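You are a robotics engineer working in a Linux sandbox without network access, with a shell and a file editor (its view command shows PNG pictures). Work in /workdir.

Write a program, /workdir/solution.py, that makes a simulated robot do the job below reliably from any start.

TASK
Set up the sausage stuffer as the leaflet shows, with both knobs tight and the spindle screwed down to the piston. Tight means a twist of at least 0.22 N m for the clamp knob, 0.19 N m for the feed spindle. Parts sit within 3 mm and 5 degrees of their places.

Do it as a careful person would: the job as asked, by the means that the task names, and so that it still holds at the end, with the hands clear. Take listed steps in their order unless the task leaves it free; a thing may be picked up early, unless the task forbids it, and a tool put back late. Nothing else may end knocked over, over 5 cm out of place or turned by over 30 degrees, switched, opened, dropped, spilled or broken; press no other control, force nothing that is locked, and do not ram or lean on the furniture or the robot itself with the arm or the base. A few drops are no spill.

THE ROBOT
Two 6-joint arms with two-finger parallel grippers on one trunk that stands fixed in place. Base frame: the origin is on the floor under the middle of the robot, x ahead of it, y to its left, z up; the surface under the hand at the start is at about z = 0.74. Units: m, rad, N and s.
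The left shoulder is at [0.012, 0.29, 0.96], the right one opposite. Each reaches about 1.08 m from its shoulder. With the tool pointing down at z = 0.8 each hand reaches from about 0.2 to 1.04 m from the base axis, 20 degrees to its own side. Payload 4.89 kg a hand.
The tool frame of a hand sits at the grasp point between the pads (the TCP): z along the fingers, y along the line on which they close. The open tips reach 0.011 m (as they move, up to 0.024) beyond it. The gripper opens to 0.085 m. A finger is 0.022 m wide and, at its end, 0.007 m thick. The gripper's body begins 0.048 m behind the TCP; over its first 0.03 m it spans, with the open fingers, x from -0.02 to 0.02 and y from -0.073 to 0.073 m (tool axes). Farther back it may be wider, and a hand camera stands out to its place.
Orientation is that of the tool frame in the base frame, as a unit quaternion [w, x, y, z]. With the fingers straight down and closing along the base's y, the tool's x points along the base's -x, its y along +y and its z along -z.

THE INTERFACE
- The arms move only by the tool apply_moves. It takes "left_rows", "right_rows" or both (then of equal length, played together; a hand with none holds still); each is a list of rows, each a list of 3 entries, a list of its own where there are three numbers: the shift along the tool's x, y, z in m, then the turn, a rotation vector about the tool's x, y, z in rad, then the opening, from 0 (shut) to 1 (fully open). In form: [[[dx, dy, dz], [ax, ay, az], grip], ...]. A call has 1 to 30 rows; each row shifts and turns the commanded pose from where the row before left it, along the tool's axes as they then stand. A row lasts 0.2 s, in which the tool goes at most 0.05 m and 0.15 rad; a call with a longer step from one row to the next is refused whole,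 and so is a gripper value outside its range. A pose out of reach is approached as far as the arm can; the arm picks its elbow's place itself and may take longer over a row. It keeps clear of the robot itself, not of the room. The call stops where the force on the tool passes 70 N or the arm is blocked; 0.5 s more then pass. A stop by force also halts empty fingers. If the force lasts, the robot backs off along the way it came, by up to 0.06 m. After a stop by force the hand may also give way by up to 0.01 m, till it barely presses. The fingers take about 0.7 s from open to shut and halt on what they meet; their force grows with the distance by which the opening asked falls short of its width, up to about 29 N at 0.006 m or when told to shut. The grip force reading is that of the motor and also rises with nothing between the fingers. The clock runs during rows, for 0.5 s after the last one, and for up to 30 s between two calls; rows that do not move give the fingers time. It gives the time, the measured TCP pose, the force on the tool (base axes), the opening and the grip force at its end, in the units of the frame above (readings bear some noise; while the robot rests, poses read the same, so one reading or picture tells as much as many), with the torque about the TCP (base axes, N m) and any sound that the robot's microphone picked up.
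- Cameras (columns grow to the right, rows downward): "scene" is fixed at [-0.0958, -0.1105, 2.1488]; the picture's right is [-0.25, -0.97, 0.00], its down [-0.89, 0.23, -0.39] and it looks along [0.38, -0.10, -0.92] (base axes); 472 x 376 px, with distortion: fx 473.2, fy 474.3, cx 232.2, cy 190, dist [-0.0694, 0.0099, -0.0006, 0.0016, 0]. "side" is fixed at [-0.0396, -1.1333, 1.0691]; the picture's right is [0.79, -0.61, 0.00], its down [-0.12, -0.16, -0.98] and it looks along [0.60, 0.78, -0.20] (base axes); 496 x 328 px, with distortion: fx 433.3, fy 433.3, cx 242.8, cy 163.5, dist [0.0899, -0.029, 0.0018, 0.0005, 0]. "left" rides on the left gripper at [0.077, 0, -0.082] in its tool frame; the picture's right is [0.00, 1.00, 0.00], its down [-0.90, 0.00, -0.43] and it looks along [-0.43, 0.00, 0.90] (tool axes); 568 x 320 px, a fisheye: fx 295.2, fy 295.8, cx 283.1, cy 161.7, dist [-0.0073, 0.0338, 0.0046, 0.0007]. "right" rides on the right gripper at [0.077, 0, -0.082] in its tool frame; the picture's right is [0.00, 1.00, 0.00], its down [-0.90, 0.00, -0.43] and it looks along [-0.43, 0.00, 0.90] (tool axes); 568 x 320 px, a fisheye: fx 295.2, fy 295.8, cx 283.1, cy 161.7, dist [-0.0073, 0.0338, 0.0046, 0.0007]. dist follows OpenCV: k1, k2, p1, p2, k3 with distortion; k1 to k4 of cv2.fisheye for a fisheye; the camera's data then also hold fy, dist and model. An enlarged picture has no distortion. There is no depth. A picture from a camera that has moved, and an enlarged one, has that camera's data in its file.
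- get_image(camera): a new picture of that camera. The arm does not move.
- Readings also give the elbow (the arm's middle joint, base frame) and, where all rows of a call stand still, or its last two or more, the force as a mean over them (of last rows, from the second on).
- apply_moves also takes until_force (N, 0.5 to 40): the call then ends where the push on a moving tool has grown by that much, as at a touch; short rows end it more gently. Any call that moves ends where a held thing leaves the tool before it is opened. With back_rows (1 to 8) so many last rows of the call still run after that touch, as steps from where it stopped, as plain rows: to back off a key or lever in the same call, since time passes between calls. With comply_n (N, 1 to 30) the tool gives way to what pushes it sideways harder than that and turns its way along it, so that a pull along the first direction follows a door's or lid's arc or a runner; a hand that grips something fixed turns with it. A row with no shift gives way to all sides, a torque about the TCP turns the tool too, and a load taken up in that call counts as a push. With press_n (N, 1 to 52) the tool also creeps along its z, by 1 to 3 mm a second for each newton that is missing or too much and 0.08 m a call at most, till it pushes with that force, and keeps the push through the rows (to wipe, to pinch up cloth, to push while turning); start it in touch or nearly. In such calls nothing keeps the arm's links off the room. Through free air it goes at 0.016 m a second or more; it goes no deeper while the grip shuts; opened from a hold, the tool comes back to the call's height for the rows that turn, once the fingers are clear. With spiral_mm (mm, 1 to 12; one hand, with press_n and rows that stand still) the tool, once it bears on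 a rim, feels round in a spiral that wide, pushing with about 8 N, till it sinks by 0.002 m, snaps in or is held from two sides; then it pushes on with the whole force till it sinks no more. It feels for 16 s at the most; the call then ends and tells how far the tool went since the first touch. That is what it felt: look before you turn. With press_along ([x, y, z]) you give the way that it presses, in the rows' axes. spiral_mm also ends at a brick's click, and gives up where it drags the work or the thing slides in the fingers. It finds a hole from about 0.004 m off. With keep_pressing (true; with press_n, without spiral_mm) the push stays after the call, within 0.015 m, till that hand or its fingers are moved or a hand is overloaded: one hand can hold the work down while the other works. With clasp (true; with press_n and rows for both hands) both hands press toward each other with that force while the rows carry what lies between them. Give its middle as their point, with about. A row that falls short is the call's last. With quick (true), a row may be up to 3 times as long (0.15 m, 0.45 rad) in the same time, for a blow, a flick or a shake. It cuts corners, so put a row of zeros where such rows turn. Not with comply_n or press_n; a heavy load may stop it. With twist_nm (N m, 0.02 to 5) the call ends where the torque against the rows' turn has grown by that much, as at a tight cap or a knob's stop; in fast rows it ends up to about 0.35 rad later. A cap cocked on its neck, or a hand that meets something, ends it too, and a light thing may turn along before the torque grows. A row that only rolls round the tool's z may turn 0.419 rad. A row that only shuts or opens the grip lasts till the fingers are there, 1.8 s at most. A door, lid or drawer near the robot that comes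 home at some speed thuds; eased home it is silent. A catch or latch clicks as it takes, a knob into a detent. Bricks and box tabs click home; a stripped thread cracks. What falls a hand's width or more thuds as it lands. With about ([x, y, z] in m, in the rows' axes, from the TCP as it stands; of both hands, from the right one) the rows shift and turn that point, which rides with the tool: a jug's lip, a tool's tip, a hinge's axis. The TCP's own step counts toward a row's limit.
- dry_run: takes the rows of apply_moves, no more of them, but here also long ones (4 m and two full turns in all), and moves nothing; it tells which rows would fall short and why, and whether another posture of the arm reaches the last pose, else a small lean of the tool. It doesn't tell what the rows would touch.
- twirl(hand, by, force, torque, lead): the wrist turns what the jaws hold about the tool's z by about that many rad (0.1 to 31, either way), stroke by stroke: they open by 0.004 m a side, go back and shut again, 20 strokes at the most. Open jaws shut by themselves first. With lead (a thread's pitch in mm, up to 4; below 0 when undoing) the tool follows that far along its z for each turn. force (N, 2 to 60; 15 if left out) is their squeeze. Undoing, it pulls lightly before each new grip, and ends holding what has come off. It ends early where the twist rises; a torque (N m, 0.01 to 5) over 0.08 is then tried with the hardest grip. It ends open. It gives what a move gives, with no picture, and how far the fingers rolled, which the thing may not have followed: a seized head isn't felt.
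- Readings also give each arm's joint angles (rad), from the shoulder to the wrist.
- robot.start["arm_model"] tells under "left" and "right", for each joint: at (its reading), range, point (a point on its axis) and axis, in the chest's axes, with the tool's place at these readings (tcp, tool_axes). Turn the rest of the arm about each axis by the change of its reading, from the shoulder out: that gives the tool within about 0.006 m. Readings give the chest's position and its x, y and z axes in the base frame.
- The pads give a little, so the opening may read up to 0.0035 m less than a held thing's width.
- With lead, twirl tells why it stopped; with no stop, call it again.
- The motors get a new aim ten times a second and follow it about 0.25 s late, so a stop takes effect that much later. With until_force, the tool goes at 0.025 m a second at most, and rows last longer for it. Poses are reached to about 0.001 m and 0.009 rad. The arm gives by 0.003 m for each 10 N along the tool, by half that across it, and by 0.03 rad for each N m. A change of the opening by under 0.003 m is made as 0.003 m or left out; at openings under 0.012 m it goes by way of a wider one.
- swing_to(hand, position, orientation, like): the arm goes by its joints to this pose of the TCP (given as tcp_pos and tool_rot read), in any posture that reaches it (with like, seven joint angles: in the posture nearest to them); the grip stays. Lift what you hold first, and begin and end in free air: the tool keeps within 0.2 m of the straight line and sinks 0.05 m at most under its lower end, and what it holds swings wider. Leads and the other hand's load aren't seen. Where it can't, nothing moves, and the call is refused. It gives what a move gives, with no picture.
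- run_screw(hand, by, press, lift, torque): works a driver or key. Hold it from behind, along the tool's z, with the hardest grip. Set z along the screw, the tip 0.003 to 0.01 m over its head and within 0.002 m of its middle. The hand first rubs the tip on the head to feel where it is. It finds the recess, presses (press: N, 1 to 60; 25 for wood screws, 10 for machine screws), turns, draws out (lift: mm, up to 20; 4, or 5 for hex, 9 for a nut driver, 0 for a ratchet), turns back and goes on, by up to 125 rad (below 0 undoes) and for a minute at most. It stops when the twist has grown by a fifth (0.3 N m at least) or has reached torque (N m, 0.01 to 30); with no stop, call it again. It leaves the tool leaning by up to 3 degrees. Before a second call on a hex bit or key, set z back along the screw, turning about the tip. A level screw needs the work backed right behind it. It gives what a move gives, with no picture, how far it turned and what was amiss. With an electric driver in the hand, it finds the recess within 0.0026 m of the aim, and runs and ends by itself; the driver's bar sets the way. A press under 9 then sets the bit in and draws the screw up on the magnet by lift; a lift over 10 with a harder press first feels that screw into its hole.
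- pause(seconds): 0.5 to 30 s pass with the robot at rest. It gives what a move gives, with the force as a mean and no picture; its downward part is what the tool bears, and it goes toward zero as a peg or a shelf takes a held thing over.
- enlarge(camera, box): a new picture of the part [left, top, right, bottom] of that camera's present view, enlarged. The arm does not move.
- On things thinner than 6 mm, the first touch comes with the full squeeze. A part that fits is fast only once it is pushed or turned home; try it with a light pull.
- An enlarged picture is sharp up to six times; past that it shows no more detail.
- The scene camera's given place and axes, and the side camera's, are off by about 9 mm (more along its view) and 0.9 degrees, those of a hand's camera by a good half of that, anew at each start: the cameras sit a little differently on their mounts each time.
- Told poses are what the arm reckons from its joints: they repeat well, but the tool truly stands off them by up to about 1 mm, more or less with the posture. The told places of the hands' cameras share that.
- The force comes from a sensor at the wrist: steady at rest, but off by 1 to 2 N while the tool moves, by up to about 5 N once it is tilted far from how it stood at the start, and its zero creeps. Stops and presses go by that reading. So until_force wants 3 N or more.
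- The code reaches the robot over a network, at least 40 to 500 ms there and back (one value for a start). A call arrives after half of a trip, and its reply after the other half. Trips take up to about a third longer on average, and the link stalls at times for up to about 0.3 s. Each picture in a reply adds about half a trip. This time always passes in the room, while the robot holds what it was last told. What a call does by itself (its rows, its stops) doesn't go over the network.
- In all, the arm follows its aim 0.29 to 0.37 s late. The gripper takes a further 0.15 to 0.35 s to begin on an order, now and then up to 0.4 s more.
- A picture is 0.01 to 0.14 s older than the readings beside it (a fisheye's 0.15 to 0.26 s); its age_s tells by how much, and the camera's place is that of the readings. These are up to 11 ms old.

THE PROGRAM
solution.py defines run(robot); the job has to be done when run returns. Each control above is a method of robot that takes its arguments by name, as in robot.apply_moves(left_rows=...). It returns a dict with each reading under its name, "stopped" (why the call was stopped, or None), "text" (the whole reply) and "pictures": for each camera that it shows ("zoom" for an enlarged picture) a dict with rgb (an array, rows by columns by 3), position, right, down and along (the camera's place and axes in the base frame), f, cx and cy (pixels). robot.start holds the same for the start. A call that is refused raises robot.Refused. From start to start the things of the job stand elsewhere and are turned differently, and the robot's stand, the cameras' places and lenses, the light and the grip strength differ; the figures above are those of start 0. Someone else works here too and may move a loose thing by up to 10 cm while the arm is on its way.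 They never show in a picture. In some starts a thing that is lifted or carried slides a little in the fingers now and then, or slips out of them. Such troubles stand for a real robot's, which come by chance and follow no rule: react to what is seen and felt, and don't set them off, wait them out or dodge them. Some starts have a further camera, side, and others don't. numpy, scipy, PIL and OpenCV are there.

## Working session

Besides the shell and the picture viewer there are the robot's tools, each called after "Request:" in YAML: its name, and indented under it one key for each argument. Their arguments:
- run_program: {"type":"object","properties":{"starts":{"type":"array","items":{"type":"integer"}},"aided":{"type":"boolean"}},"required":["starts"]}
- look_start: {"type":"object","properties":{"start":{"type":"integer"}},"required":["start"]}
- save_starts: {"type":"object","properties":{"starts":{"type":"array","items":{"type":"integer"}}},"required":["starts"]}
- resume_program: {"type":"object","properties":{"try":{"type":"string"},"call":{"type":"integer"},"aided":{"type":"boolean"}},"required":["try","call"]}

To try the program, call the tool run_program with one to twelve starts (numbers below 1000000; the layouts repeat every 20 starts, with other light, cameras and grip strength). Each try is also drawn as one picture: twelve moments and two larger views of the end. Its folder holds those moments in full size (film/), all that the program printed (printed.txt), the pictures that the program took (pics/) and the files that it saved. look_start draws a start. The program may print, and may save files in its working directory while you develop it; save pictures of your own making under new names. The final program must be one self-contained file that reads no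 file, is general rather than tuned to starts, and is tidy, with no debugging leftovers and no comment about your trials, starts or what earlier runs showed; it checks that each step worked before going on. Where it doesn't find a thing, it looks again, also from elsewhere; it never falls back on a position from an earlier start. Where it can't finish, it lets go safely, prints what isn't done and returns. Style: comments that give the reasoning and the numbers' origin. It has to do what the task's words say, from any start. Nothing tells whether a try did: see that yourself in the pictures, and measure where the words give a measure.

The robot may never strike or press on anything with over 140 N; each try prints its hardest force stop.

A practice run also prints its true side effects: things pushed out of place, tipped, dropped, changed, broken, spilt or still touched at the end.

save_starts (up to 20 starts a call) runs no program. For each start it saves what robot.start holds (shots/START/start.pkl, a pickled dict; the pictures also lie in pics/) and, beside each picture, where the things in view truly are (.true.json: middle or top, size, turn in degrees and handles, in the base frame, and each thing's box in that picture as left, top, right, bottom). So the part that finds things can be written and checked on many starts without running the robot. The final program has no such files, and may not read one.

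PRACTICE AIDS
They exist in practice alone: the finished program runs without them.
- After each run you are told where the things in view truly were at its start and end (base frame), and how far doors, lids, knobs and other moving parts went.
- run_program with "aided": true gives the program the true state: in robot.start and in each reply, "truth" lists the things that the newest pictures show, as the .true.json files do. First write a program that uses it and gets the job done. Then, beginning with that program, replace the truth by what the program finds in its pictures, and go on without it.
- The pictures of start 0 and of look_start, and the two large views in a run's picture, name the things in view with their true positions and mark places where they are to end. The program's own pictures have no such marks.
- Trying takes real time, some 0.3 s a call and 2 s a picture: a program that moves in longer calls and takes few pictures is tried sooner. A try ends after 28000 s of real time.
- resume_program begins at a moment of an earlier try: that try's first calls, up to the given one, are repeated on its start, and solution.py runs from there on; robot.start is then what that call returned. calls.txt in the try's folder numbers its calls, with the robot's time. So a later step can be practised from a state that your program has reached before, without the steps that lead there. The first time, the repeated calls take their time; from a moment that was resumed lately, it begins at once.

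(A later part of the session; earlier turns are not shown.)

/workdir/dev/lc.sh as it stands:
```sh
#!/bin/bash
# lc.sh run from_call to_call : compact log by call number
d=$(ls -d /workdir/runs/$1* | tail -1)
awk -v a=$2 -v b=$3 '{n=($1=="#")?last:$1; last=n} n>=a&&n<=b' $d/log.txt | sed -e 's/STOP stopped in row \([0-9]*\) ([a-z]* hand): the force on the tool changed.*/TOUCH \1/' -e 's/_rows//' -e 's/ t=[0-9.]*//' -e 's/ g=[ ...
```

```bash
cd /workdir && cat src/h_pick.py
```

```text
# ----------------------------------------------------------------------------
# Taking parts up, handing them over and putting them down
# ----------------------------------------------------------------------------

def grasp_at(point, z, x, width, depth, penalty=0.0):
    """Fingers along z whose tips, shut on `width`, reach `depth` past the point (all in mm)."""
    tcp = np.array(point) * MM + unit(z) * (depth * MM - fingertips(width * MM))
    return Grasp(frame_from(tcp, z, x), width * MM, penalty)


def level(degrees):
    return np.array([math.cos(degrees * DEG), math.sin(degrees * DEG), 0])


# The grasps by which screws are turned. The spindle is taken by its hub, with the handle between the fingers. Turned
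# by 30 degrees, the handle leaves the camera a view of the screw and is about to bear on the pads' edges.
SCREW_GRASPS = {"knob": [grasp_at((0, 0, 20), -EZ, level(a + 22.5), 31.4, 14) for a in range(0, 360, 45)],
                "spindle": [grasp_at((0, 0, 108), -EZ, level(a - 30), 30, 21) for a in (0, 180)]}


def grasps(kind, T):
    """The ways to take a part up that lies at T."""
    down = -T[2, :3]
    bearing = math.atan2(down[1], down[0]) / DEG
    if kind == "frame":
        return [grasp_at((0, -61, SLOT_TOP), -EZ, side * EY, 48, 22) for side in (-1, 1)]      # by the outlet's block
    if kind == "barrel":
        # Wider than the jaws, so it is pinched by its wall; the tips stay 6 mm above the meat.
        return [grasp_at(41.5 * level(a) + 100 * EZ, -EZ, level(a + side), 4, 22)
                for a in range(0, 360, 20) for side in (90, -90)]
    if kind == "piston":
        return [grasp_at((0, 0, 32), -EZ, level(a), 26, 14) for a in range(0, 360, 20)]
    if kind == "bridge":
        # One that has tumbled is taken off its middle, which leaves the other hand room to take it over.
        places = (0, -20, 20) if T[2, 2] > 0.7 else (-28, 28)
        z = max((EZ, -EZ, EY, -EY), key=lambda axis: axis @ down)
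        height, width, depth = (14, 34, 11) if z[2] else (34, 14, 24)
        return [grasp_at((x, 0, 7) - z * height / 2, z, side * EX, width, depth, abs(x) / 4)
                for side in (1, -1) for x in places]
    if kind == "knob":
        # One that has tumbled is taken from straight above, by any two flats that stand upright.
        flats = [y for y in (level(a + 22.5) for a in range(0, 360, 45)) if abs(y @ down) < 0.3 and T[2, 2] < 0.9]
        return SCREW_GRASPS[kind] + [
            grasp_at(KNOB_HEAD * EZ, down - y * (y @ down), np.cross(y, down), 31.4, depth, 8 - depth)
            for y in flats for depth in (8, 5.5, 3.5)]
    if kind == "spindle":
        return SCREW_GRASPS[kind] if T[2, 2] > 0.8 else [
            grasp_at((0, 0, z), level(bearing), side * EZ, 14, depth, abs(z - 52) / 4 + 7 - depth)
            for z in (52, 44, 60, 36, 68, 28, 20) for side in (1, -1) for depth in (7, 5)]
    # The horn's flange has to stand square in its slot. If the horn lies rolled, the tool leans by that much in
    # all: a share of it now, the rest at the slot.
    square = 90 * round(bearing / 90)
    found = [grasp_at((0, 0, z), level(square + share * (bearing - square)), side * EZ, 18, depth,
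                      abs(z - 45) / 6 + 8 - depth + abs((share - 0.5) * (bearing - square)) / 4 + 12 * (side > 0))
             for z in (45, 35, 65) for side in (1, -1) for depth in (8, 5) for share in (0, 0.5, 1)]
    return [Grasp(g.local @ turn(EZ * a * DEG), g.width, g.penalty + abs(a) / 2) for g in found for a in (0, -8, 8)]


def leaning(grasp, angle):
    """The grasp tipped about the line on which the fingers close, with their leading corners as deep as before."""
    corner = shift(x=math.copysign(0.011, -angle), z=fingertips(grasp.width))
    return grasp._replace(local=grasp.local @ corner @ turn(EY * angle) @ inv(corner))


def anyhow(hand, grasp):
    return True


class Picker(Workplace):
    def finger_room(self, hand, thing, T, grasp, opening):
        """The room round the open hand, up to 12 mm, on a part at T. The fingers fit into the barrel with it."""
        inside = self.barrel.clearance(apply(T, [thing.centre]), 0.01) < 0
        poses = [T @ grasp.local @ shift(z=z) for z in (0, -0.02, -0.045)]
        return hand.clearance(poses, grasp.width + opening, [thing, self.barrel] if inside else [thing], cap=0.012)

    def open_grasps(self, hand, thing, T, candidates):
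        """Those of the grasps on a part at T that are in reach and clear of everything, the roomiest first.

        Only where there are none, as close by the frame, does the tool lean away or do the fingers open less.
        """
        options = []
        for opening, leans in itertools.product((FINGER_ROOM, 0.008), ((0,), (22, -22), (35, -35))):
            for grasp, lean in itertools.product(candidates, leans):
                grasp = leaning(grasp, lean * DEG)._replace(opening=opening)
                tool = T @ grasp.local
                fingers = np.vstack([hand_shape(round((grasp.width + more) / MM))[1] for more in (0, opening)])
                q = hand.posture(tool) if apply(tool, fingers)[:, 2].min() > TABLE_Z + MM else None
                if q is not None and hand.posture(tool @ shift(z=-0.1)) is not None:
                    room = self.finger_room(hand, thing, T, grasp, opening)
                    if room > 0:
                        options.append((min(room / MM, 10) - grasp.penalty - 0.5 * abs(q[5]), grasp))
            if options:
                break
        return [grasp for _, grasp in sorted(options, key=lambda item: -item[0])]

    def choice(self, thing, T, tests, hands, candidates=None):
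        """The hand and grasp that pass the first test that any do, the nearer hand first; else that hand and None."""
        hands = sorted(hands, key=lambda hand: np.linalg.norm(hand.joints.points[0] - T[:3, 3]))
        candidates = candidates or grasps(thing.kind, T)
        options = functools.lru_cache(None)(lambda hand: self.open_grasps(hand, thing, T, candidates))
        passing = ((hand, grasp) for suits in tests for hand in hands for grasp in options(hand) if suits(hand, grasp))
        return next(passing, (hands[0], None))

    def seize(self, thing, *tests):
        """Looks from 0.16 m and again from just above the grasp, and grips. Returns the hand; None if none can."""
        looker = self.choice(thing, thing.T, tests, self.hands)[0]
        views = self.locate(looker, thing)
        hand, grasp = self.choice(thing, thing.T, tests, self.hands)
        if grasp is None:
            return None
        if hand is not looker:
            # Each arm has its own errors, so it goes by its own pictures.
            views = self.locate(hand, thing)
        hand.travel([thing.T @ grasp.local @ shift(z=-0.05)])
        if not self.check(hand, thing, 0.004, views):
            self.search(hand, thing)
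            raise Failed(f"the {thing.kind} was moved")
        grasp = self.choice(thing, thing.T, tests, [hand])[1]
        if grasp is None:
            return None
        if gap_between(hand.T, thing.T @ grasp.local @ shift(z=-0.05))[1] > 0.1:
            hand.travel([thing.T @ grasp.local @ shift(z=-0.05)])
        hand.take(thing, grasp)
        return hand

    def way_out(self, hand):
        """The poses by which the held part is drawn out from under the fitted horn; none if it does not lie there."""
        def caught(T):
            rising = [apply(moved(T, z * EZ) @ hand.hold, hand.held.points) for z in np.arange(0, 0.05, 0.008)]
            return self.horn.clearance(np.vstack(rising), 0.01) < 0.003

        if self.horn not in self.fitted or not caught(hand.T):
            return []
        low = moved(hand.T, 0.002 * EZ)
        for distance, bearing in itertools.product((0.02, 0.04, 0.06), range(0, 360, 45)):
            way = [moved(low, step * level(bearing)) for step in np.arange(0.01, distance + MM, 0.01)]
            if not caught(way[-1]) and hand.clearance(way, hand.gap, loaded=True) > 0:
                return [low, way[-1]]
        return []

    def lift(self, hand):
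        """Raises the held part by 0.05 m, and lays it back if it no longer sits in the fingers as it was taken.

        The screws are not judged so, since the fingers may hide most of them.
        """
        thing, way = hand.held, self.way_out(hand)
        low = way[-1] if way else hand.T
        hand.move(*way, moved(low, 0.05 * EZ), speed=0.015, rest=2)
        if thing.kind not in SCREW_GRASPS and hand.measure_hold() < 0.35:
            hand.move(low, speed=0.002, rest=0, until_force=4)
            hand.let_go()
            thing.fallen = True
            raise Failed(f"the {thing.kind} has turned in the fingers")

    def fetch(self, thing, *tests):
        """Takes a part up, unless a hand has it already."""
        for hand in self.hands:
            if hand.held is thing:
                return hand
        hand = self.seize(thing, *tests)
        if hand:
            self.lift(hand)
        return hand

    def meeting(self, giver, thing, grasp, holds):
        """Where the other hand can take a part over by one of `holds`: the part's pose and that grasp, or None.

        Both tools lean in alike from their own sides: by 45 degrees if the grasps are square to each other, and
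        level if they face each other. The more they lean, the higher they meet, since the wrists then hang lower.
        """
        def open_to(hand, tool):
            q = hand.posture(tool)
            return (q is not None and hand.clearance([tool], 0.05, [thing]) >= 0.03
                    and hand.route(tool, self.parking(hand), q))

        def safety(spot):
            """A part that slips here should land neither on the frame nor by the table's edge."""
            inside = -self.table.distance(np.array([[*spot, TABLE_Z]]))[0]
            return min(np.linalg.norm(spot - self.frame.middle[:2]), 0.25) + min(inside, 0.06)

        taker, side = self.other(giver), 1 if giver is self.right else -1
        spots = sorted(itertools.product((0.5, 0.6, 0.7), (-0.24, -0.12, 0, 0.12)),       # where both arms reach
                       key=lambda spot: 0.1 * side * spot[1] - safety(spot))
        own_solids = hand_shape(round(grasp.width / MM))[0]
        for hold in holds:
            a, b = grasp.local[:3, 2], hold.local[:3, 2]
            points = apply(inv(grasp.local) @ hold.local, hand_shape(round((hold.width + FINGER_ROOM) / MM))[1])
            if a @ b > 0.8 or min(solid.distance(points).min() for solid in own_solids) < 0.002:
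                continue
            own = frame_from(thing.centre, a - b, a + b if a @ b > -0.9 else -grasp.local[:3, 0])
            height = TABLE_Z + 0.22 - 0.21 * min(0, a @ b)
            for bearing, spot in itertools.product((90, 60, 120), spots):
                T = frame_from((*spot, height), side * level(bearing), -EZ) @ inv(own)
                if all(open_to(hand, T @ g.local @ shift(z=z))
                       for hand, g in ((giver, grasp), (taker, hold)) for z in (0, -0.1)):
                    return T, hold
        return None

    def hand_over(self, giver, T, hold):
        thing, taker = giver.held, self.other(giver)
        self.park(taker)
        giver.travel([T @ inv(giver.hold)])
        giver.measure_hold()
        thing.T = giver.T @ giver.hold
        taker.aim_gap(hold.width + FINGER_ROOM)
        taker.travel([thing.T @ hold.local @ shift(z=-0.1)])
        taker.take(thing, hold)
        giver.let_go()
        self.park(giver)
        return taker

    def free_spots(self, hand, near):
        """Poses for the held part on bare table: the nearest first, but all the roomy ones before the others.

        The part is turned as it hangs from an upright tool, and then set level if that takes less than 37 degrees.
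        The spots keep 0.12 m more from the table's left edge, where the forearm would come near the wall.
        """
        thing = hand.held
        others = hand.others() + [self.space]
        places = [p for p in itertools.product(np.arange(0.36, 0.9, 0.03), np.arange(-0.5, 0.5, 0.03), [TABLE_Z])
                  if self.table.distance(np.array([p, p + 0.12 * EY])).max() < 0]
        places.sort(key=lambda p: np.linalg.norm((p - near)[:2]))
        for room, place, yaw in itertools.product((0.045, 0.02), places, (0, 90, -90, 180)):
            T = tool_down((0, 0, 0), yaw_of(hand.T) + yaw * DEG) @ hand.hold
            tilt = wrap(angle_between(T[:3, 2], EZ), 90 * DEG)
            T = turn(unit(np.cross(T[:3, 2], EZ)) * tilt) @ T if abs(tilt) < 37 * DEG else T
            T = moved(T, place - np.r_[apply(T, thing.centre)[:2], apply(T, thing.points)[:, 2].min()])
            if (all(other.clearance(apply(T, thing.points[::3]), room) >= room for other in others)
                    and hand.posture(T @ inv(hand.hold)) is not None
                    and self.finger_room(hand, thing, T, hand.grasp, FINGER_ROOM) > 0.008):
                yield T

    def put_down(self, hand, near, good=lambda T: True):
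        """Lowers the held part by feel onto a free spot that is `good`."""
        if hand.has_hub:
            # Held by its hub it cannot be laid flat, so it goes back to the other hand first.
            meeting = self.meeting(hand, self.spindle, hand.grasp, grasps("spindle", SEARCH["spindle"].rest))
            if meeting is None:
                raise Failed("the spindle cannot be laid down")
            hand = self.hand_over(hand, *meeting)
        hand.measure_hold()
        spots = filter(good, itertools.islice(self.free_spots(hand, near), 80))
        above = hand.travel(moved(T @ inv(hand.hold), 0.025 * EZ) for T in spots)
        hand.move(moved(above, -0.035 * EZ), speed=0.002, rest=0, until_force=4)
        if not hand.stopped:
            raise Failed(f"the {hand.held.kind} has not touched the table")
        hand.let_go()

    def set_aside(self, thing):
        hand = self.fetch(thing, anyhow)
        if hand is None:
            raise Failed(f"no hand can move the {thing.kind}")
        self.put_down(hand, hand.position)

    def drag(self, thing):
        """Draws a part 0.04 m under the shut fingertips, the way that leaves it the most room."""
        points, others = apply(thing.T, thing.points), self.left.others([thing])
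        step = max((0.04 * level(a) for a in range(0, 360, 15)),
                   key=lambda step: min(other.clearance(points + step, 0.05) for other in others))
        top = thing.middle - EZ * entries(thing.middle + EZ, thing.middle[None], [(thing.shape, thing.T)]).min()
        touches = [Grasp(inv(thing.T) @ tool_down(top + fingertips(0) * EZ, a * DEG), 0.0) for a in range(0, 360, 30)]

        def reaches(hand, touch):
            return hand.posture(moved(thing.T @ touch.local, step)) is not None

        hand, touch = self.choice(thing, thing.T, [reaches], self.hands, touches)
        if touch is None or thing is self.barrel:       # the barrel would topple
            raise Failed(f"no hand finds a hold on the {thing.kind}")
        self.park(self.other(hand))
        hand.aim_gap(0)
        above = hand.travel([moved(thing.T @ touch.local, 0.02 * EZ)])
        hand.move(moved(above, -0.028 * EZ), speed=0.002, rest=0, until_force=4)
        if hand.stopped:
            hand.move(moved(hand.T, step), speed=0.004, press_n=10, press_along=(-hand.T[2, :3]).tolist())
            thing.T, thing.fallen = moved(thing.T, step), True
        hand.move(moved(hand.T, 0.04 * EZ), speed=0.02)

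    def make_room(self, thing):
        """Frees a part that offers no hold: a loose neighbour is set aside, but from the frame it is drawn away."""
        points = apply(thing.T, thing.points)
        loose = [other for other in self.parts if other is not thing and other not in self.fitted]
        hemming = [other for other in loose if other.clearance(points, 0.06) < 0.06]
        if hemming and self.frame.clearance(points, 0.02) > 0.015:
            self.set_aside(min(hemming, key=lambda other: np.linalg.norm(other.middle - thing.middle)))
        else:
            self.drag(thing)

    def seatings(self, hand, thing, grasp, targets):
        """The targets at which the hand can set the part down, held so, and let go: the roomiest first.

        The last joint should then be near its middle, or for a screw near its lower end, with a long stroke ahead.
        """
        wrist = -2.6 if thing.kind in SCREW_GRASPS else 0.0
        most_lean = (47 if thing is self.horn else 20) * DEG        # the horn may lie rolled by up to 45 degrees
        found = []
        for target in targets:
            tool = target @ grasp.local
            q = hand.posture(tool) if angle_between(tool[:3, 2], -EZ) < most_lean else None
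            # On its way there the part may have to pass over the frame's studs.
            rise = max(0.022, TABLE_Z + STUD_TOP * MM + 0.008 - apply(target, thing.points)[:, 2].min())
            if q is not None and hand.posture(moved(tool, rise * EZ)) is not None:
                room = self.finger_room(hand, thing, target, grasp, 0.012)
                if room > 0.002:
                    found.append((room / MM - abs(hand.joints.roll(q) - wrist), target))
        return [target for _, target in sorted(found, key=lambda item: -item[0])]

    def bring(self, thing, targets):
        """Returns a hand that holds the part so that it can set it on one of the targets.

        That is the hand that takes it up, or the other one after a hand-over (the lying spindle, a tumbled knob or
        bridge). Where neither will do, the part is first carried toward the middle, between the arms.
        """
        def direct(hand, grasp):
            return self.seatings(hand, thing, grasp, targets)

        def promising(hand, grasp):
            return direct(hand, grasp._replace(local=inv(thing.gripped(inv(grasp.local)))))

        @functools.lru_cache(None)
        def holds(hand):
            upright_grasps = grasps(thing.kind, targets[0]) if thing.kind in ("knob", "spindle", "bridge") else []
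            return [grasp for grasp in upright_grasps if direct(hand, grasp)]

        def handed(hand, grasp):
            return self.meeting(hand, thing, grasp, holds(self.other(hand)))

        if thing.fallen and np.linalg.norm((thing.middle - apply(targets[0], thing.centre))[:2]) < 0.01:
            thing.T = targets[0]    # it slipped right above its place, so it is looked for there first
        for _ in range(3):
            hand = self.fetch(thing, promising, handed, anyhow)
            if hand is None:
                self.make_room(thing)
            elif direct(hand, hand.grasp):
                return hand
            elif meeting := handed(hand, hand.grasp):
                return self.hand_over(hand, *meeting)
            else:
                self.put_down(hand, np.array([0.55, 0, TABLE_Z]),
                              lambda T: self.choice(thing, T, (promising, handed), self.hands)[1])
        raise Failed(f"no hand can carry the {thing.kind} to its place")
```

```bash
cd /workdir && cat src/i_place.py src/j_screw.py src/k_run.py
```

```text
# ----------------------------------------------------------------------------
# Putting parts in their places
# ----------------------------------------------------------------------------

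def spun(T, count):
    return [T @ turn(EZ * 2 * math.pi * k / count) for k in range(count)]


# Where a part belongs in the frame's axes, with all its equivalent turns; how far above that it first meets its
# counterpart; and the pushes (N) that are tried in turn once it has entered. They begin a little above the 3 N that
# the moving sensor can tell. Only the piston has a seal, which may take all that until_force allows. For a screw the
# place is where its thread begins. The heights follow from the shapes.
Seat = namedtuple("Seat", "poses entry pushes")
BARREL_FOOT, MEAT_TOP, BRIDGE_TOP = 0.052, 0.124, 0.176
SEATS = {
    "horn": Seat(spun(frame_from((0, (SLOT_Y + 1.8) * MM, 0.036), -EY, EX), 4), 0.035, (6, 6)),
    "barrel": Seat(spun(shift(z=BARREL_FOOT), 18), 0.008, (7,)),
    "piston": Seat(spun(shift(z=MEAT_TOP), 18), 0.028, (8, 20, 40)),
    "bridge": Seat(spun(shift(z=SHOULDER * MM), 2), 0.026, (6, 6)),
    "spindle": Seat(spun(shift(z=BRIDGE_TOP - 0.003), 18), 0.004, (4,)),
}
KNOB_SEATS = [Seat(spun(shift(x=side * POST_X * MM, z=STUD_TOP * MM - 0.0052), 16), 0.0052, (4,)) for side in (1, -1)]

# Sideways offsets, in steps of the play, at which a part that does not go in is tried next.
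PROBES = [np.zeros(3)] + [r * MM * level(a) for r in (1, 2) for a in (90, 270, 0, 180)]


class Fitter(Picker):
    def sight_frame(self, hand):
        """Fits the frame anew, after searching for it if it has been moved. The parts on it go with it."""
        before = self.frame.T
        view = hand.shoot(self.frame.middle, 0.13, self.frame)
        T, share = fit(self.frame.shape, before, [view], (0.004, 0.004, 0.001, 0.002, 0.002, 0.03), 0.004)
        if share > 0.5:
            self.frame.T = T
        else:
            self.search(hand, self.frame)
        for thing in self.fitted:
            thing.T = self.frame.T @ inv(before) @ thing.T
        if share <= 0.5:
            raise Failed("the frame is not where it was")

    def base_for(self, thing):
        """The pose in whose axes a part's seat is given. The spindle's nut shares the bridge's 0.9 mm of play."""
        if thing is self.spindle:
            return moved(self.frame.T, (self.bridge.T - self.frame.T)[:3, 3] * (1, 1, 0))
        return self.frame.T

    def work_place(self):
        """Where the frame is to stand: where it is, if a hand reaches over each screw with 10 mm to spare.

        Otherwise it is nearer to the robot, by less than the 5 cm that anything may be shifted, and clear of the board.
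        """
        tops = [seat.poses[0] @ SCREW_GRASPS["knob"][0].local for seat in KNOB_SEATS]
        tops.append(SEATS["spindle"].poses[0] @ SCREW_GRASPS["spindle"][0].local)
        nearer = [moved(self.frame.T, step * level(a)) for step in (0.03, 0.044) for a in (150, 210, 180)]
        board = apply(self.board.T, self.board.points)
        for T in [self.frame.T] + [T for T in nearer if Thing("work space", T).clearance(board, 0.01) > 0.004]:
            tools = [tool_down((T @ top)[:3, 3] + (0.01, 0, 0.025), math.pi) for top in tops]
            if all(any(hand.posture(tool) is not None for hand in self.hands) for tool in tools):
                break
        return T

    def set_up_frame(self):
        """Sets aside what lies in the work space, and slides the frame there if need be."""
        if self.space.T is None:
            self.space.T = self.work_place()
        for thing in self.parts:
            if self.space.clearance(apply(thing.T, thing.points), 0.01) < 0.005:
                self.set_aside(thing)
        if gap_between(self.frame.T, self.space.T)[0] > 0.01:
            hand = self.seize(self.frame, lambda _, grasp: grasp.local[2, 2] < -0.99)
            if hand is None:
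                raise Failed("no hand finds a hold on the frame")
            try:
                # It takes about 18 N to slide, under which arm and pads give by 6 mm.
                step = (self.space.T - self.frame.T)[:3, 3] * (1, 1, 0)
                hand.move(moved(hand.T, step + 0.006 * unit(step)), speed=0.004, rest=2, until_force=30)
            finally:
                hand.let_go()
            self.frame.T = upright((*self.frame.T[:2, 3], TABLE_Z), yaw_of(self.frame.T))
            self.sight_frame(hand)
            if gap_between(self.frame.T, self.space.T)[0] > 0.01:
                raise Failed("the frame has not come nearer")

    def insert(self, thing, seat):
        """Fetches a part and lowers it into its seat by feel; where it meets a rim it is lifted and tried aside.

        Returns the hand, which still holds it, and the upward force that it read while the part hung free.
        """
        targets = [self.frame.T @ T for T in seat.poses]
        hand = self.bring(thing, targets)
        seatings = self.seatings(hand, thing, hand.grasp, targets)
        if not seatings:
            raise Failed(f"the {thing.kind} cannot be set in its place as it is held")
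        target = inv(self.frame.T) @ seatings[0]

        def goal(height, offset=0):
            return self.base_for(thing) @ moved(target, offset + height * EZ) @ inv(hand.hold)

        def height():
            return (inv(self.frame.T) @ hand.T @ hand.hold)[2, 3] - target[2, 3]

        thing.fallen = False
        hand.travel([goal(seat.entry + 0.012)])
        hanging = hand.force[2]
        for offset in PROBES:
            hand.measure_hold()
            self.sight_frame(hand)
            if thing is self.spindle:
                self.check(hand, self.bridge, 0.003)
            hand.settle(goal(seat.entry + 0.0025, offset), hand.hold[:3, 3])
            hand.move(goal(max(seat.entry - 0.005, 0.002), offset), speed=0.0007, rest=0, until_force=4)
            entered = not hand.stopped
            for push in seat.pushes:
                if entered:
                    # The aim lies well below the seat, since arm and pads give by 0.5 mm for each N.
                    hand.move(goal(-0.007 - 0.0005 * push, offset), speed=0.002, rest=0, until_force=push)
                # It may have moved in the fingers. Its seat has edges like its own, so only a clear fit counts.
                hand.measure_hold(least_share=0.7)
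                if hand.stopped and height() < 0.0015:
                    return hand, hanging
                if not entered or height() > seat.entry - 0.005:
                    break
                # Part way in, it is first set square again: if cocked it would wedge, going down or coming up.
                hand.move(goal(height(), offset), speed=0.002, rest=1, until_force=10)
            hand.move(moved(hand.T, (seat.entry + 0.012 - height()) * EZ), speed=0.005, rest=2)
        raise Failed(f"the {thing.kind} does not go into its place")

    def confirm(self, hand, thing, place):
        """Looks at a part that has been let go, in doubt from other sides too. The task allows 3 mm and 5 degrees."""
        views, lookouts = [], self.lookouts(hand, thing, 0.13)
        for number in range(3):
            if number:
                hand.aim_gap(MAX_GAP)
                hand.travel(lookouts)
            self.sight_frame(hand)
            views = self.check(hand, thing, 0.004, views)
            seen = inv(self.frame.T) @ thing.T
            miss = (seen - place)[:3, 3]
            miss[2] = max(miss[2], 0)       # it cannot be below its seat, and heights are what the camera sees worst
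            if views and np.linalg.norm(miss) < 0.003 and angle_between(seen[:3, 2], place[:3, 2]) < 5 * DEG:
                return
        raise Failed(f"the {thing.kind} is not seen in its place")

    def fit_part(self, thing):
        seat = SEATS[thing.kind]
        hand, _ = self.insert(thing, seat)
        hand.let_go()
        self.confirm(hand, thing, seat.poses[0])
        self.fitted.append(thing)


# ----------------------------------------------------------------------------
# Screwing
# ----------------------------------------------------------------------------

# The thread's pitch; the turn after which the part offers the same grasp again; how far the fingers rise to pass
# over its handle; the height of its foot when it is home; the twist (N m) that the task calls tight; and the twist
# aimed at. That is several times the reading's noise (0.015) more, but short of what makes the pads slip on a knob
# (0.5) or the frame slide round under the spindle (0.33).
Thread = namedtuple("Thread", "pitch period lift home tight aim")
THREADS = {"knob": Thread(0.00125, 45 * DEG, 0.0, BRIDGE_TOP, 0.22, 0.34),
           "spindle": Thread(0.004, 180 * DEG, 0.021, MEAT_TOP + 0.032, 0.19, 0.245)}
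ROLL_LIMIT = 2.95       # rad; the last joint ends at 3.05


class Screwer(Fitter):
    def screw_rows(self, hand, angle, pace):
        """Rows that turn the held screw in about its own axis and follow its lead."""
        count = max(1, math.ceil(abs(angle) / pace))
        step = shift(z=-THREADS[hand.held.kind].pitch * angle / count / (2 * math.pi)) @ turn(-EZ * angle / count)
        return [hand.row(hand.hold @ step @ inv(hand.hold))] * count

    def stroke(self, hand, pace):
        """Turns till the wrist is at its end. Returns whether the screw began to resist before that."""
        hand.play(self.screw_rows(hand, ROLL_LIMIT - hand.roll, pace) + [hand.row()], twist_nm=0.1)
        return bool(hand.stopped)

    def start_thread(self, thing, seat):
        """Sets a screw on its thread and gives it a first, slow stroke. Returns the hand, which still holds it."""
        hand, hanging = self.insert(thing, seat)
        hand.move(moved(hand.T, -MM * EZ), rest=0)
        first = hand.roll
        cocked = self.stroke(hand, ROW_TURN)
        if not cocked:
            # Pulled with 4 N more than its weight, a screw whose thread has not taken just comes up.
            low, pull = hand.T, float(np.clip(hand.force[2] - hanging + 4, 4, 12))
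            hand.move(moved(low, 0.007 * EZ), speed=0.0007, rest=0, until_force=pull)
            if hand.stopped and hand.T[2, 3] < low[2, 3] + 0.004:
                self.fitted.append(thing)
                return hand
        hand.play(self.screw_rows(hand, first - hand.roll, ROW_TURN) + [hand.row()])
        raise Failed(f"the thread of the {thing.kind} has not taken")

    def regrip(self, hand, thing, axis):
        """Lets go, turns the wrist back and grips again, square on the thread's axis. Returns the torque's zero."""
        thread = THREADS[thing.kind]
        if hand.held:
            T, hand.held = hand.T @ hand.hold, None
            thing.T = upright((*axis[:2], T[2, 3]), yaw_of(T))
            hand.set_gap(hand.width + 0.014)
        back = thread.period * math.floor((hand.roll + ROLL_LIMIT) / thread.period)
        count = max(1, math.ceil(back / ROW_ROLL))
        hand.play([hand.row(shift(z=-thread.lift))] + [hand.row(turn(-EZ * back / count))] * count + [hand.row()] * 2)
        zero = hand.torque[2]
        if thing is self.spindle:
            self.sight_spindle(hand)
        grasp = min(SCREW_GRASPS[thing.kind], key=lambda g: gap_between(hand.T, thing.T @ g.local)[1])
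        hand.move(thing.T @ grasp.local, speed=0.01, rest=1)
        zero = (zero + hand.torque[2]) / 2
        hand.set_gap(0)
        hand.held, hand.hold = thing, inv(grasp.local)
        return zero

    def sight_spindle(self, hand):
        """Fits its height and the turn of its handle, on which the fingers must not land; its axis is known."""
        spindle = self.spindle
        view = hand.shoot(spindle.middle, spindle.radius + 0.01)
        T, share = fit(SPINDLE_FROM_ABOVE, spindle.T, [view], (0.001, 0.001, 0.002, 0.002, 0.002, 0.2), 0.004)
        if share > 0.4:
            spindle.T = upright((*spindle.T[:2, 3], T[2, 3]), yaw_of(T))

    def tighten(self, hand, thread, zero):
        """Goes on in small steps till the twist, read at rest, is what is aimed at; it grows by 1.5 N m a rad.

        A call that is stopped by twist_nm would not do here, since the wrist then springs back and undoes a little.
        """
        twists = [0.0]
        while len(twists) < 25 and hand.roll < ROLL_LIMIT:
            hand.play(self.screw_rows(hand, 0.03 if twists[-1] > 0.12 else 0.06, ROW_TURN) + [hand.row()] * 2)
            twists.append(hand.torque[2] - zero)
            # Where it is tight enough but grows no more, something is slipping and further turning does no good.
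            if min(twists[-2:]) > thread.aim or sum(twist > thread.tight + 0.03 for twist in twists) > 8:
                return True
        return False

    def screw_home(self, hand, thing, seat):
        thread = THREADS[thing.kind]
        if hand.held is None:
            # After a failed try the hand comes back from wherever it is.
            self.park(self.other(hand))
            hand.aim_gap(hand.width + FINGER_ROOM)
            hand.travel(thing.T @ grasp.local @ shift(z=-0.04) for grasp in SCREW_GRASPS[thing.kind])
            self.sight_frame(hand)
        axis = (self.base_for(thing) @ seat.poses[0])[:3, 3]
        for _ in range(20):
            self.regrip(hand, thing, axis)
            # Within 3 mm of home the pace is slow, so that the stop overshoots by only 0.1 rad.
            near = thing.T[2, 3] - self.frame.T[2, 3] < thread.home + 0.002 + thread.pitch / 2
            resists = self.stroke(hand, 0.08 if near else ROW_ROLL)
            if resists and self.tighten(hand, thread, self.regrip(hand, thing, axis)):
                hand.let_go()
                return self.confirm(hand, thing, shift(*seat.poses[0][:2, 3], thread.home))
        raise Failed(f"the {thing.kind} does not come tight")


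# ----------------------------------------------------------------------------
# The job
# ----------------------------------------------------------------------------

class Job(Screwer):
    def attempt(self, step, *arguments):
        """Tries a step up to ten times. Every other time the hands are emptied and the table is looked over first.

        Dead ends make the next tries take another hand or grasp. They are forgotten halfway, since they may pass.
        """
        for number in range(10):
            if number % 5 == 0:
                self.left.dead_ends, self.right.dead_ends = [], []
            try:
                if number and number % 2 == 0:
                    self.empty_hands()
                    self.survey()
                return step(*arguments)
            except (Failed, self.robot.Refused) as failure:
                print(f"Try {number + 1}: {failure}.")
        raise Failed("ten tries have failed")

    def empty_hands(self):
        for hand in self.hands:
            if hand.held in self.fitted:
                hand.let_go()
            elif hand.held:
                self.put_down(hand, hand.position)

    def prepare(self):
        self.attempt(self.survey)
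        for hand in self.hands:
            self.attempt(self.calibrate, hand)
        self.refine_survey()

    def screw(self, thing, seat):
        self.attempt(self.screw_home, self.attempt(self.start_thread, thing, seat), thing, seat)

    def inspect(self):
        """A last look at the parts, in case later work has knocked one off.

        They now shade each other, so a quarter of an outline counts as seen; the piston lies too deep even for that.
        """
        hand = min(self.hands, key=lambda hand: np.linalg.norm(hand.position - self.frame.middle))
        for thing in (self.horn, self.barrel, self.bridge, *self.knobs):
            lookouts = self.lookouts(hand, thing, 0.2)
            for number in range(3):
                if number:
                    hand.travel(lookouts)
                if thing.fit([hand.shoot(thing.middle, thing.radius + 0.025, thing)], 0.003)[1] > 0.25:
                    break
            else:
                raise Failed(f"the {thing.kind} is no longer in its place")

    def steps(self):
        """The leaflet's order. Horn and barrel share a panel; the horn goes first, while there is room for the hand."""
        steps = [("finding the parts", self.prepare),
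                 ("setting up the frame", functools.partial(self.attempt, self.set_up_frame))]
        for thing in (self.horn, self.barrel, self.piston, self.bridge):
            steps.append((f"fitting the {thing.kind}", functools.partial(self.attempt, self.fit_part, thing)))
        for name, thing, seat in zip(("first knob", "second knob", "spindle"), (*self.knobs, self.spindle),
                                     (*KNOB_SEATS, SEATS["spindle"])):
            steps.append((f"screwing the {name} tight", functools.partial(self.screw, thing, seat)))
        return steps + [("checking the result", self.inspect)]

    def withdraw(self):
        """Sets down what the hands still hold, and takes them away from the table."""
        for action in (self.empty_hands, *(functools.partial(self.park, hand) for hand in self.hands)):
            try:
                action()
            except (Failed, self.robot.Refused) as failure:
                print(f"While withdrawing: {failure}.")


def run(robot):
    job = Job(robot)
    steps = job.steps()
    for number, (_, step) in enumerate(steps):
        try:
            step()
        except Exception as failure:    # whatever has gone wrong, the hands still have to let go safely
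            print(f"Giving up, since {failure}. Not done: {', '.join(name for name, _ in steps[number:])}.")
            break
    job.withdraw()
```

```bash
cd /workdir && cat /tmp/t1.py; cat dev/vl.py; cat dev/mk_resume.sh; cat dev/m_all.py; cat dev/rec.py; cat dev/ed.py; ls runs | tail -5; ls runs/052_start154 | head -30
```

```text
exec(open('/workdir/dev/vl.py').read())
SEARCH["toppled barrel"]=Search(shift(x=-0.05)@lying(0.0425,0),0.0425,0,"ground",LOOSE)
TEMPLATES["toppled barrel"]=placed([lathe([(62,0),(62,1)]),disc(35,2,"steel")],inv(SEARCH["toppled barrel"].rest))
_v=variants
def variants(name,T):
    if name=="toppled barrel":
        return [T@shift(z=0.05)@turn(EY*a*DEG)@shift(z=-0.05) for a in range(0,180,15)]
    return _v(name,T)
E=[e for e in load_views('052_start154') if 110<=e['n']<=128]
ims=[]
for look,r in (("steel",42.5),("white",42.5),("bright",42.5)):
  shape=[lathe([(r,0),(r,100)],look)]
  print(look)
  for e in E:
    v=mkview(e); f=find("toppled barrel",shape,v)
    print('  ',e['n'],[(round(q,2),np.round(apply(T,0.05*EZ),3).tolist(),round(math.atan2(T[1,2],T[0,2])/DEG%180)) for q,T in f])
    if f and e['n'] in(114,125):
        c=v.project(np.array([[0.893,0.135,0.783]]))[0]; im=overlay(v,[(shape,f[0][1])]); k=int(0.09*v.f/np.linalg.norm(v.T[:3,3]-[0.893,0.135,0.783]))
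        ims.append(np.array(Image.fromarray(im).crop((c[0]-k,c[1]-k,c[0]+k,c[1]+k))))
sheet(ims,cols=6,s=220)
exec(open('/workdir/dev/tools.py').read())
def load_views(run):
    d=f'/workdir/runs/{run}'; pics={}
    for j in glob.glob(d+'/pics/*_zoom.json'):
        p=json.load(open(j)); pics[(tuple(np.round(p['position'],4)),round(p['cx'],1),round(p['cy'],1))]=(j,p)
    out=[]; f=open(d+'/views.pkl','rb')
    while True:
        try: e=pickle.load(f)
        except EOFError: break
        if e['key'] in pics: e['pic']=pics[e['key']]; out.append(e)
    return out
def mkview(e):
    j,p=e['pic']; p=dict(p,rgb=np.array(Image.open(j[:-4]+'png').convert('RGB')))
    return View(p,e['told'],e['fix'],[(hand_shape(round(e['gap']/MM))[0][:-1],e['T'])],e['tc'])
#!/bin/bash
# mk_resume.sh RUN ck first last 'extra python'
sed '/^_run=run/,$d' /workdir/dev/m_all.py > /tmp/m_res.py
cat >> /tmp/m_res.py <<F
def run(robot):
    W,_=restore(robot,'/workdir/runs/$1/ck_$2.pkl')
    for h in W.hands: h.grip=min(1,h.gap/MAX_GAP+0.002) if h.held is None else 0
    $5
    for name,step in W.steps()[$3:$4+1]:
        try: step()
        except Failed as e: print('NOT DONE',name); break
    W.withdraw()
F
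cd /workdir; ./b.sh /tmp/m_res.py

_steps=Job.steps
def _logged_steps(W):
    def wrap_(k,name,step):
        def go():
            REC.note('STEP',name); step(); checkpoint(W,str(k))
        return go
    return [(name,wrap_(k,name,step)) for k,(name,step) in enumerate(_steps(W))]
Job.steps=_logged_steps
_print=print
def print(*a,**k):
    if 'file' not in k: REC.note('PRINT',*a); _print(REC.n,*a)
    else: _print(*a,**k)
_run=run
def run(robot):
    _run(Rec(robot))


# ---- development only ----
import pickle as _pk, sys as _sys, time as _time, os as _os
def fmt(T): return np.round(np.r_[T[:3,3]*1000,rotvec(T)/DEG],2).tolist()
class Rec:
    """Logs all calls to log.txt"""
    def __init__(s, robot, start=None):
        s.r=robot; s.start=start or robot.start; s.Refused=robot.Refused; s.n=0; s.f=open('log.txt','w'); s.truth={}; s.t=0
        s.learn(robot.start)
        global REC; REC=s
    def learn(s,r):
        l=r.get('truth') or []
        for n in {t['name'] for t in l}: s.truth[n]=[t for t in l if t['name']==n]
    def note(s,*a):
        print('   #',*a,file=s.f,flush=True)
    def __getattr__(s,name):
        fn=getattr(s.r,name)
        def call(**k):
            s.n+=1
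            d=' '.join(f"{a}={len(b) if a.endswith('rows') and not isinstance(b,int) else (np.round(b,3).tolist() if isinstance(b,(list,float)) else b)}" for a,b in k.items())
            try: r=fn(**k)
            except Exception as e:
                print(s.n,name,d,'REFUSED',e,file=s.f,flush=True); raise
            side='left' if 'left_rows' in k or k.get('hand')=='left' else 'right'
            o=''
            if 't' in r:
                s.t=r['t']
                o=f"t={r['t']} p={r[side+'_tcp_pos']} F={r.get(side+'_mean force',r[side+'_contact_force'])} M={r[side+'_torque']} gap={r[side+'_finger_gap']} g={r[side+'_grasp_force']} q6={r[side+'_joint angles'][-1]}".replace(', ',',')
            ex=[l for l in r['text'].split('\n') if l and not l.startswith(('left_','right_','t:','chest','left joints allow','right joints allow','every row')) and 'times; it has' not in l]
            if name not in('dry_run','enlarge') or ex: print(s.n,name.replace('apply_moves','mv'),d,o,('STOP '+str(r['stopped'])) if r['stopped'] else '',' | '.join(ex),file=s.f,flush=True)
            s.learn(r)
            return r
        return call
    def true(s,kind):
        return [t for n,l in s.truth.items() if kind in n for t in l]
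_fit=fit; _fitn=[0]
def _overlay(view,shape,T,label):
    im=np.clip(view.rgb*([115,135,150] if view.rgb.max()<20 else 1),0,255).astype(np.uint8).copy()
    p,n,o,off,st=view.edges(shape,T,0.001)
    if len(p):
        for q,a,s in zip(view.project(apply(T,p)),off,st):
            cv2.circle(im,tuple(int(round(x*8)) for x in q),8,(0,255,0) if s>8 and abs(a)<2 else (255,0,255),-1,cv2.LINE_AA,3)
    cv2.putText(im,label,(3,18),0,0.6,(255,255,0),2)
    return im
_depth=[0]
def _logfit(shape,T,T2,share,views):
    f=_sys._getframe(2); names=[]
    while f is not None and len(names)<6: names.append(f.f_code.co_name); f=f.f_back
    if 'find' not in names:
        who=[n for n in names if n not in('<genexpr>','fit','<listcomp>')][0]
        REC.note(f'fit {REC.n}',who,round(share,2),'d',fmt(inv(T)@T2))
        _os.makedirs('ov',exist_ok=True)
        cv2.imwrite(f'ov/{REC.n:03d}_{who}.jpg',_overlay(views[0],shape,T2,f'{REC.n} {who} {share:.2f}')[...,::-1])
def fit(shape,T,views,*a,**k):
    T2,share=_fit(shape,T,views,*a,**k)
    if not _depth[0]: _logfit(shape,T,T2,share,views)
    return T2,share
_best_fit=best_fit
def best_fit(shape,guesses,views,*a):
    guesses=list(guesses); _depth[0]+=1
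    try: T2,share=_best_fit(shape,guesses,views,*a)
    finally: _depth[0]-=1
    _logfit(shape,guesses[0],T2,share,views)
    return T2,share
def checkpoint(W,name,extra=None):
    r=REC.pause(seconds=0.5)
    for h in W.hands: h.read(r)
    st=dict(n=REC.n,start=REC.start,T=[t.T for t in W.things],table=W.table.corners/MM,extra=extra,space=W.space.T,fallen=[t.fallen for t in W.things],fitted=[W.things.index(t) for t in W.fitted],
        hands=[dict(fix=h.fix,table_colour=h.table_colour,grip=h.grip,hold=h.hold,width=h.width,held=W.things.index(h.held) if h.held else None) for h in W.hands])
    _pk.dump(st,open(f'ck_{name}.pkl','wb')); REC.note('CHECKPOINT',name,REC.n)
def restore(robot,path):
    st=_pk.load(open(path,'rb')); R=Rec(robot,st['start']); R.n=st['n']; W=Job(R)
    W.table=Solid(st['table']); W.fitted=[W.things[i] for i in st.get('fitted',[])]
    for t,T in zip(W.things,st['T']): t.T=T
    W.space.T=st.get('space',W.frame.T)
    for t,f in zip(W.things,st.get('fallen',[])): t.fallen=f
    for h,d in zip(W.hands,st['hands']):
        h.__dict__.update(d); h.held=None if d['held'] is None else W.things[d['held']]; h.read(robot.start)
    return W,st['extra']
_view=Hand.view
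def _logged_view(s,picture):
    v=_view(s,picture)
    with open('views.pkl','ab') as f:
        _pk.dump(dict(n=REC.n,key=(tuple(np.round(picture['position'],4)),round(picture['cx'],1),round(picture['cy'],1)),told=v.told,fix=s.fix,tc=s.table_colour,T=s.T,gap=s.gap,hold=s.hold,side=s.side,things=[t.T for t in s.things],truth=dict(REC.truth)),f)
    return v
Hand.view=_logged_view
def sub(path, old, new):
    path='/workdir/src/'+path
    s=open(path).read()
    assert s.count(old)==1, (path, old, s.count(old))
    open(path,'w').write(s.replace(old,new))
052_start159
052_start160
052_start161
052_start162
052_start163
calls.txt
ck_0.pkl
ck_1.pkl
ck_2.pkl
film
film.png
log.txt
ov
pics
printed.txt
solution.py
views.pkl
```

```bash
cd /workdir && W=160 dev/lc.sh 052_start154 92 135; cat runs/052_start154/printed.txt | head -40
```

```text
93 pause seconds=0.5 p=[0.7266,-0.1391,0.8343] F=[-0.31,-0.26,-0.36] M=[0.06,-0.06,0.01] gap=0.0299 q6=1.332  
   # CHECKPOINT 2 93
   # STEP fitting the barrel
95 mv right=26 p=[0.4182,-0.601,1.1975] F=[-0.06,-0.22,-0.13] M=[-0.01,0.06,0.03] gap=0.0299 q6=-0.815  
97 mv left=19 p=[0.8942,0.2241,0.9506] F=[0.29,0.26,0.27] M=[-0.05,0.08,0.01] gap=0.0853 q6=-0.154  
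   # fit 98 check 1.0 d [0.33, -0.09, -0.67, 0.01, -0.02, 0.0]
100 mv left=7 p=[0.8868,0.1827,0.8915] F=[0.11,0.34,0.31] M=[-0.09,0.06,0.01] gap=0.0853 q6=-0.054  
   # fit 101 check 0.99 d [-0.23, -0.26, -0.09, 0.04, -0.02, 0.0]
   # fit 101 check 1.0 d [0.5, 0.21, -0.34, 0.0, -0.14, 0.0]
102 mv left=5 p=[0.887,0.1826,0.882] F=[0.33,0.33,0.29] M=[-0.03,0.08,0.01] gap=0.0245 q6=-0.056  
103 mv left=13 until_force=6 p=[0.8877,0.1824,0.8424] F=[0.4,0.3,1.0] M=[-0.04,0.05,0.02] gap=0.0245 q6=-0.056  
104 mv left=3 p=[0.8875,0.1825,0.8424] F=[-0.33,0.45,0.62] M=[-0.07,-0.02,0.05] gap=0.0041 q6=-0.045  
105 mv left=9 p=[0.8878,0.1821,0.8914] F=[0.23,0.39,-6.23] M=[-0.29,0.1,0.0] gap=0.0044 q6=-0.045  
   # fit 106 measure_hold 0.77 d [-0.73, -0.06, 0.9, 0.55, -0.02, 0.02]
   # fit 106 measure_hold 0.77 d [0.08, -0.11, -0.64, 0.39, -0.16, -0.05]
108 mv left=28 p=[0.8851,0.179,1.0404] F=[-0.1,-0.1,-0.1] M=[0.01,0.01,0.0] gap=0.0 q6=-0.04 STOP stopped in row 8 (left hand): the held thing left the tool; th
   # PRINT Try 1: the barrel slipped out of the left hand.
110 mv left=8 p=[0.8925,0.2188,0.9502] F=[0.22,0.04,0.45] M=[-0.01,0.03,0.01] gap=0.0853 q6=-0.157  
   # fit 111 check 0.0 d [0.0, 0.0, 0.0, 0.0, 0.0, 0.0]
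113 mv left=9 p=[0.818,0.2366,1.0805] F=[0.51,0.32,-0.45] M=[-0.04,0.05,-0.01] gap=0.0853 q6=-0.178  
116 mv left=16 p=[0.4203,0.3638,1.1998] F=[-0.07,0.07,0.03] M=[-0.03,0.02,0.02] gap=0.0853 q6=-0.229  
117 mv left=14 p=[0.7704,0.3411,1.2006] F=[0.16,-0.14,0.05] M=[-0.01,0.02,0.01] gap=0.0853 q6=-0.077  
120 mv left=12 p=[0.5299,0.3399,1.2007] F=[0.13,0.44,0.23] M=[-0.04,0.05,0.01] gap=0.0853 q6=-0.113  
123 mv right=19 p=[0.7705,-0.2002,1.2002] F=[0.07,-0.09,0.45] M=[0.05,-0.03,0.03] gap=0.0299 q6=0.12  
126 mv right=12 p=[0.5292,-0.2009,1.2014] F=[0.22,-0.34,-0.04] M=[0.03,0.03,0.03] gap=0.0299 q6=0.175  
130 mv right=16 p=[0.4205,-0.6002,1.2006] F=[-0.2,-0.19,-0.14] M=[0.01,-0.02,0.02] gap=0.0299 q6=-0.803  
132 mv left=19 p=[0.6115,-0.109,0.9468] F=[0.15,0.28,0.02] M=[-0.1,0.05,0.01] gap=0.0853 q6=-0.171  
   # fit 133 check 0.18 d [-1.29, 0.46, 4.64, -8.06, 0.67, 1.78]
135 mv left=9 p=[0.6127,-0.1095,1.0903] F=[0.09,0.05,0.22] M=[-0.01,-0.01,0.0] gap=0.0853 q6=-0.183  
57 Try 1: the horn slipped out of the right hand.
108 Try 1: the barrel slipped out of the left hand.
150 Try 2: the barrel is nowhere to be seen.
210 Try 3: the barrel is nowhere to be seen.
232 Try 4: the barrel is nowhere to be seen.
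270 Try 5: the barrel is nowhere to be seen.
292 Try 6: the barrel is nowhere to be seen.
330 Try 7: the barrel is nowhere to be seen.
352 Try 8: the barrel is nowhere to be seen.
390 Try 9: the barrel is nowhere to be seen.
412 Try 10: the barrel is nowhere to be seen.
412 Giving up, since ten tries have failed. Not done: fitting the barrel, fitting the piston, fitting the bridge, screwing the first knob tight, screwing the second knob tight, screwing the spindle tight, checking the result.
```

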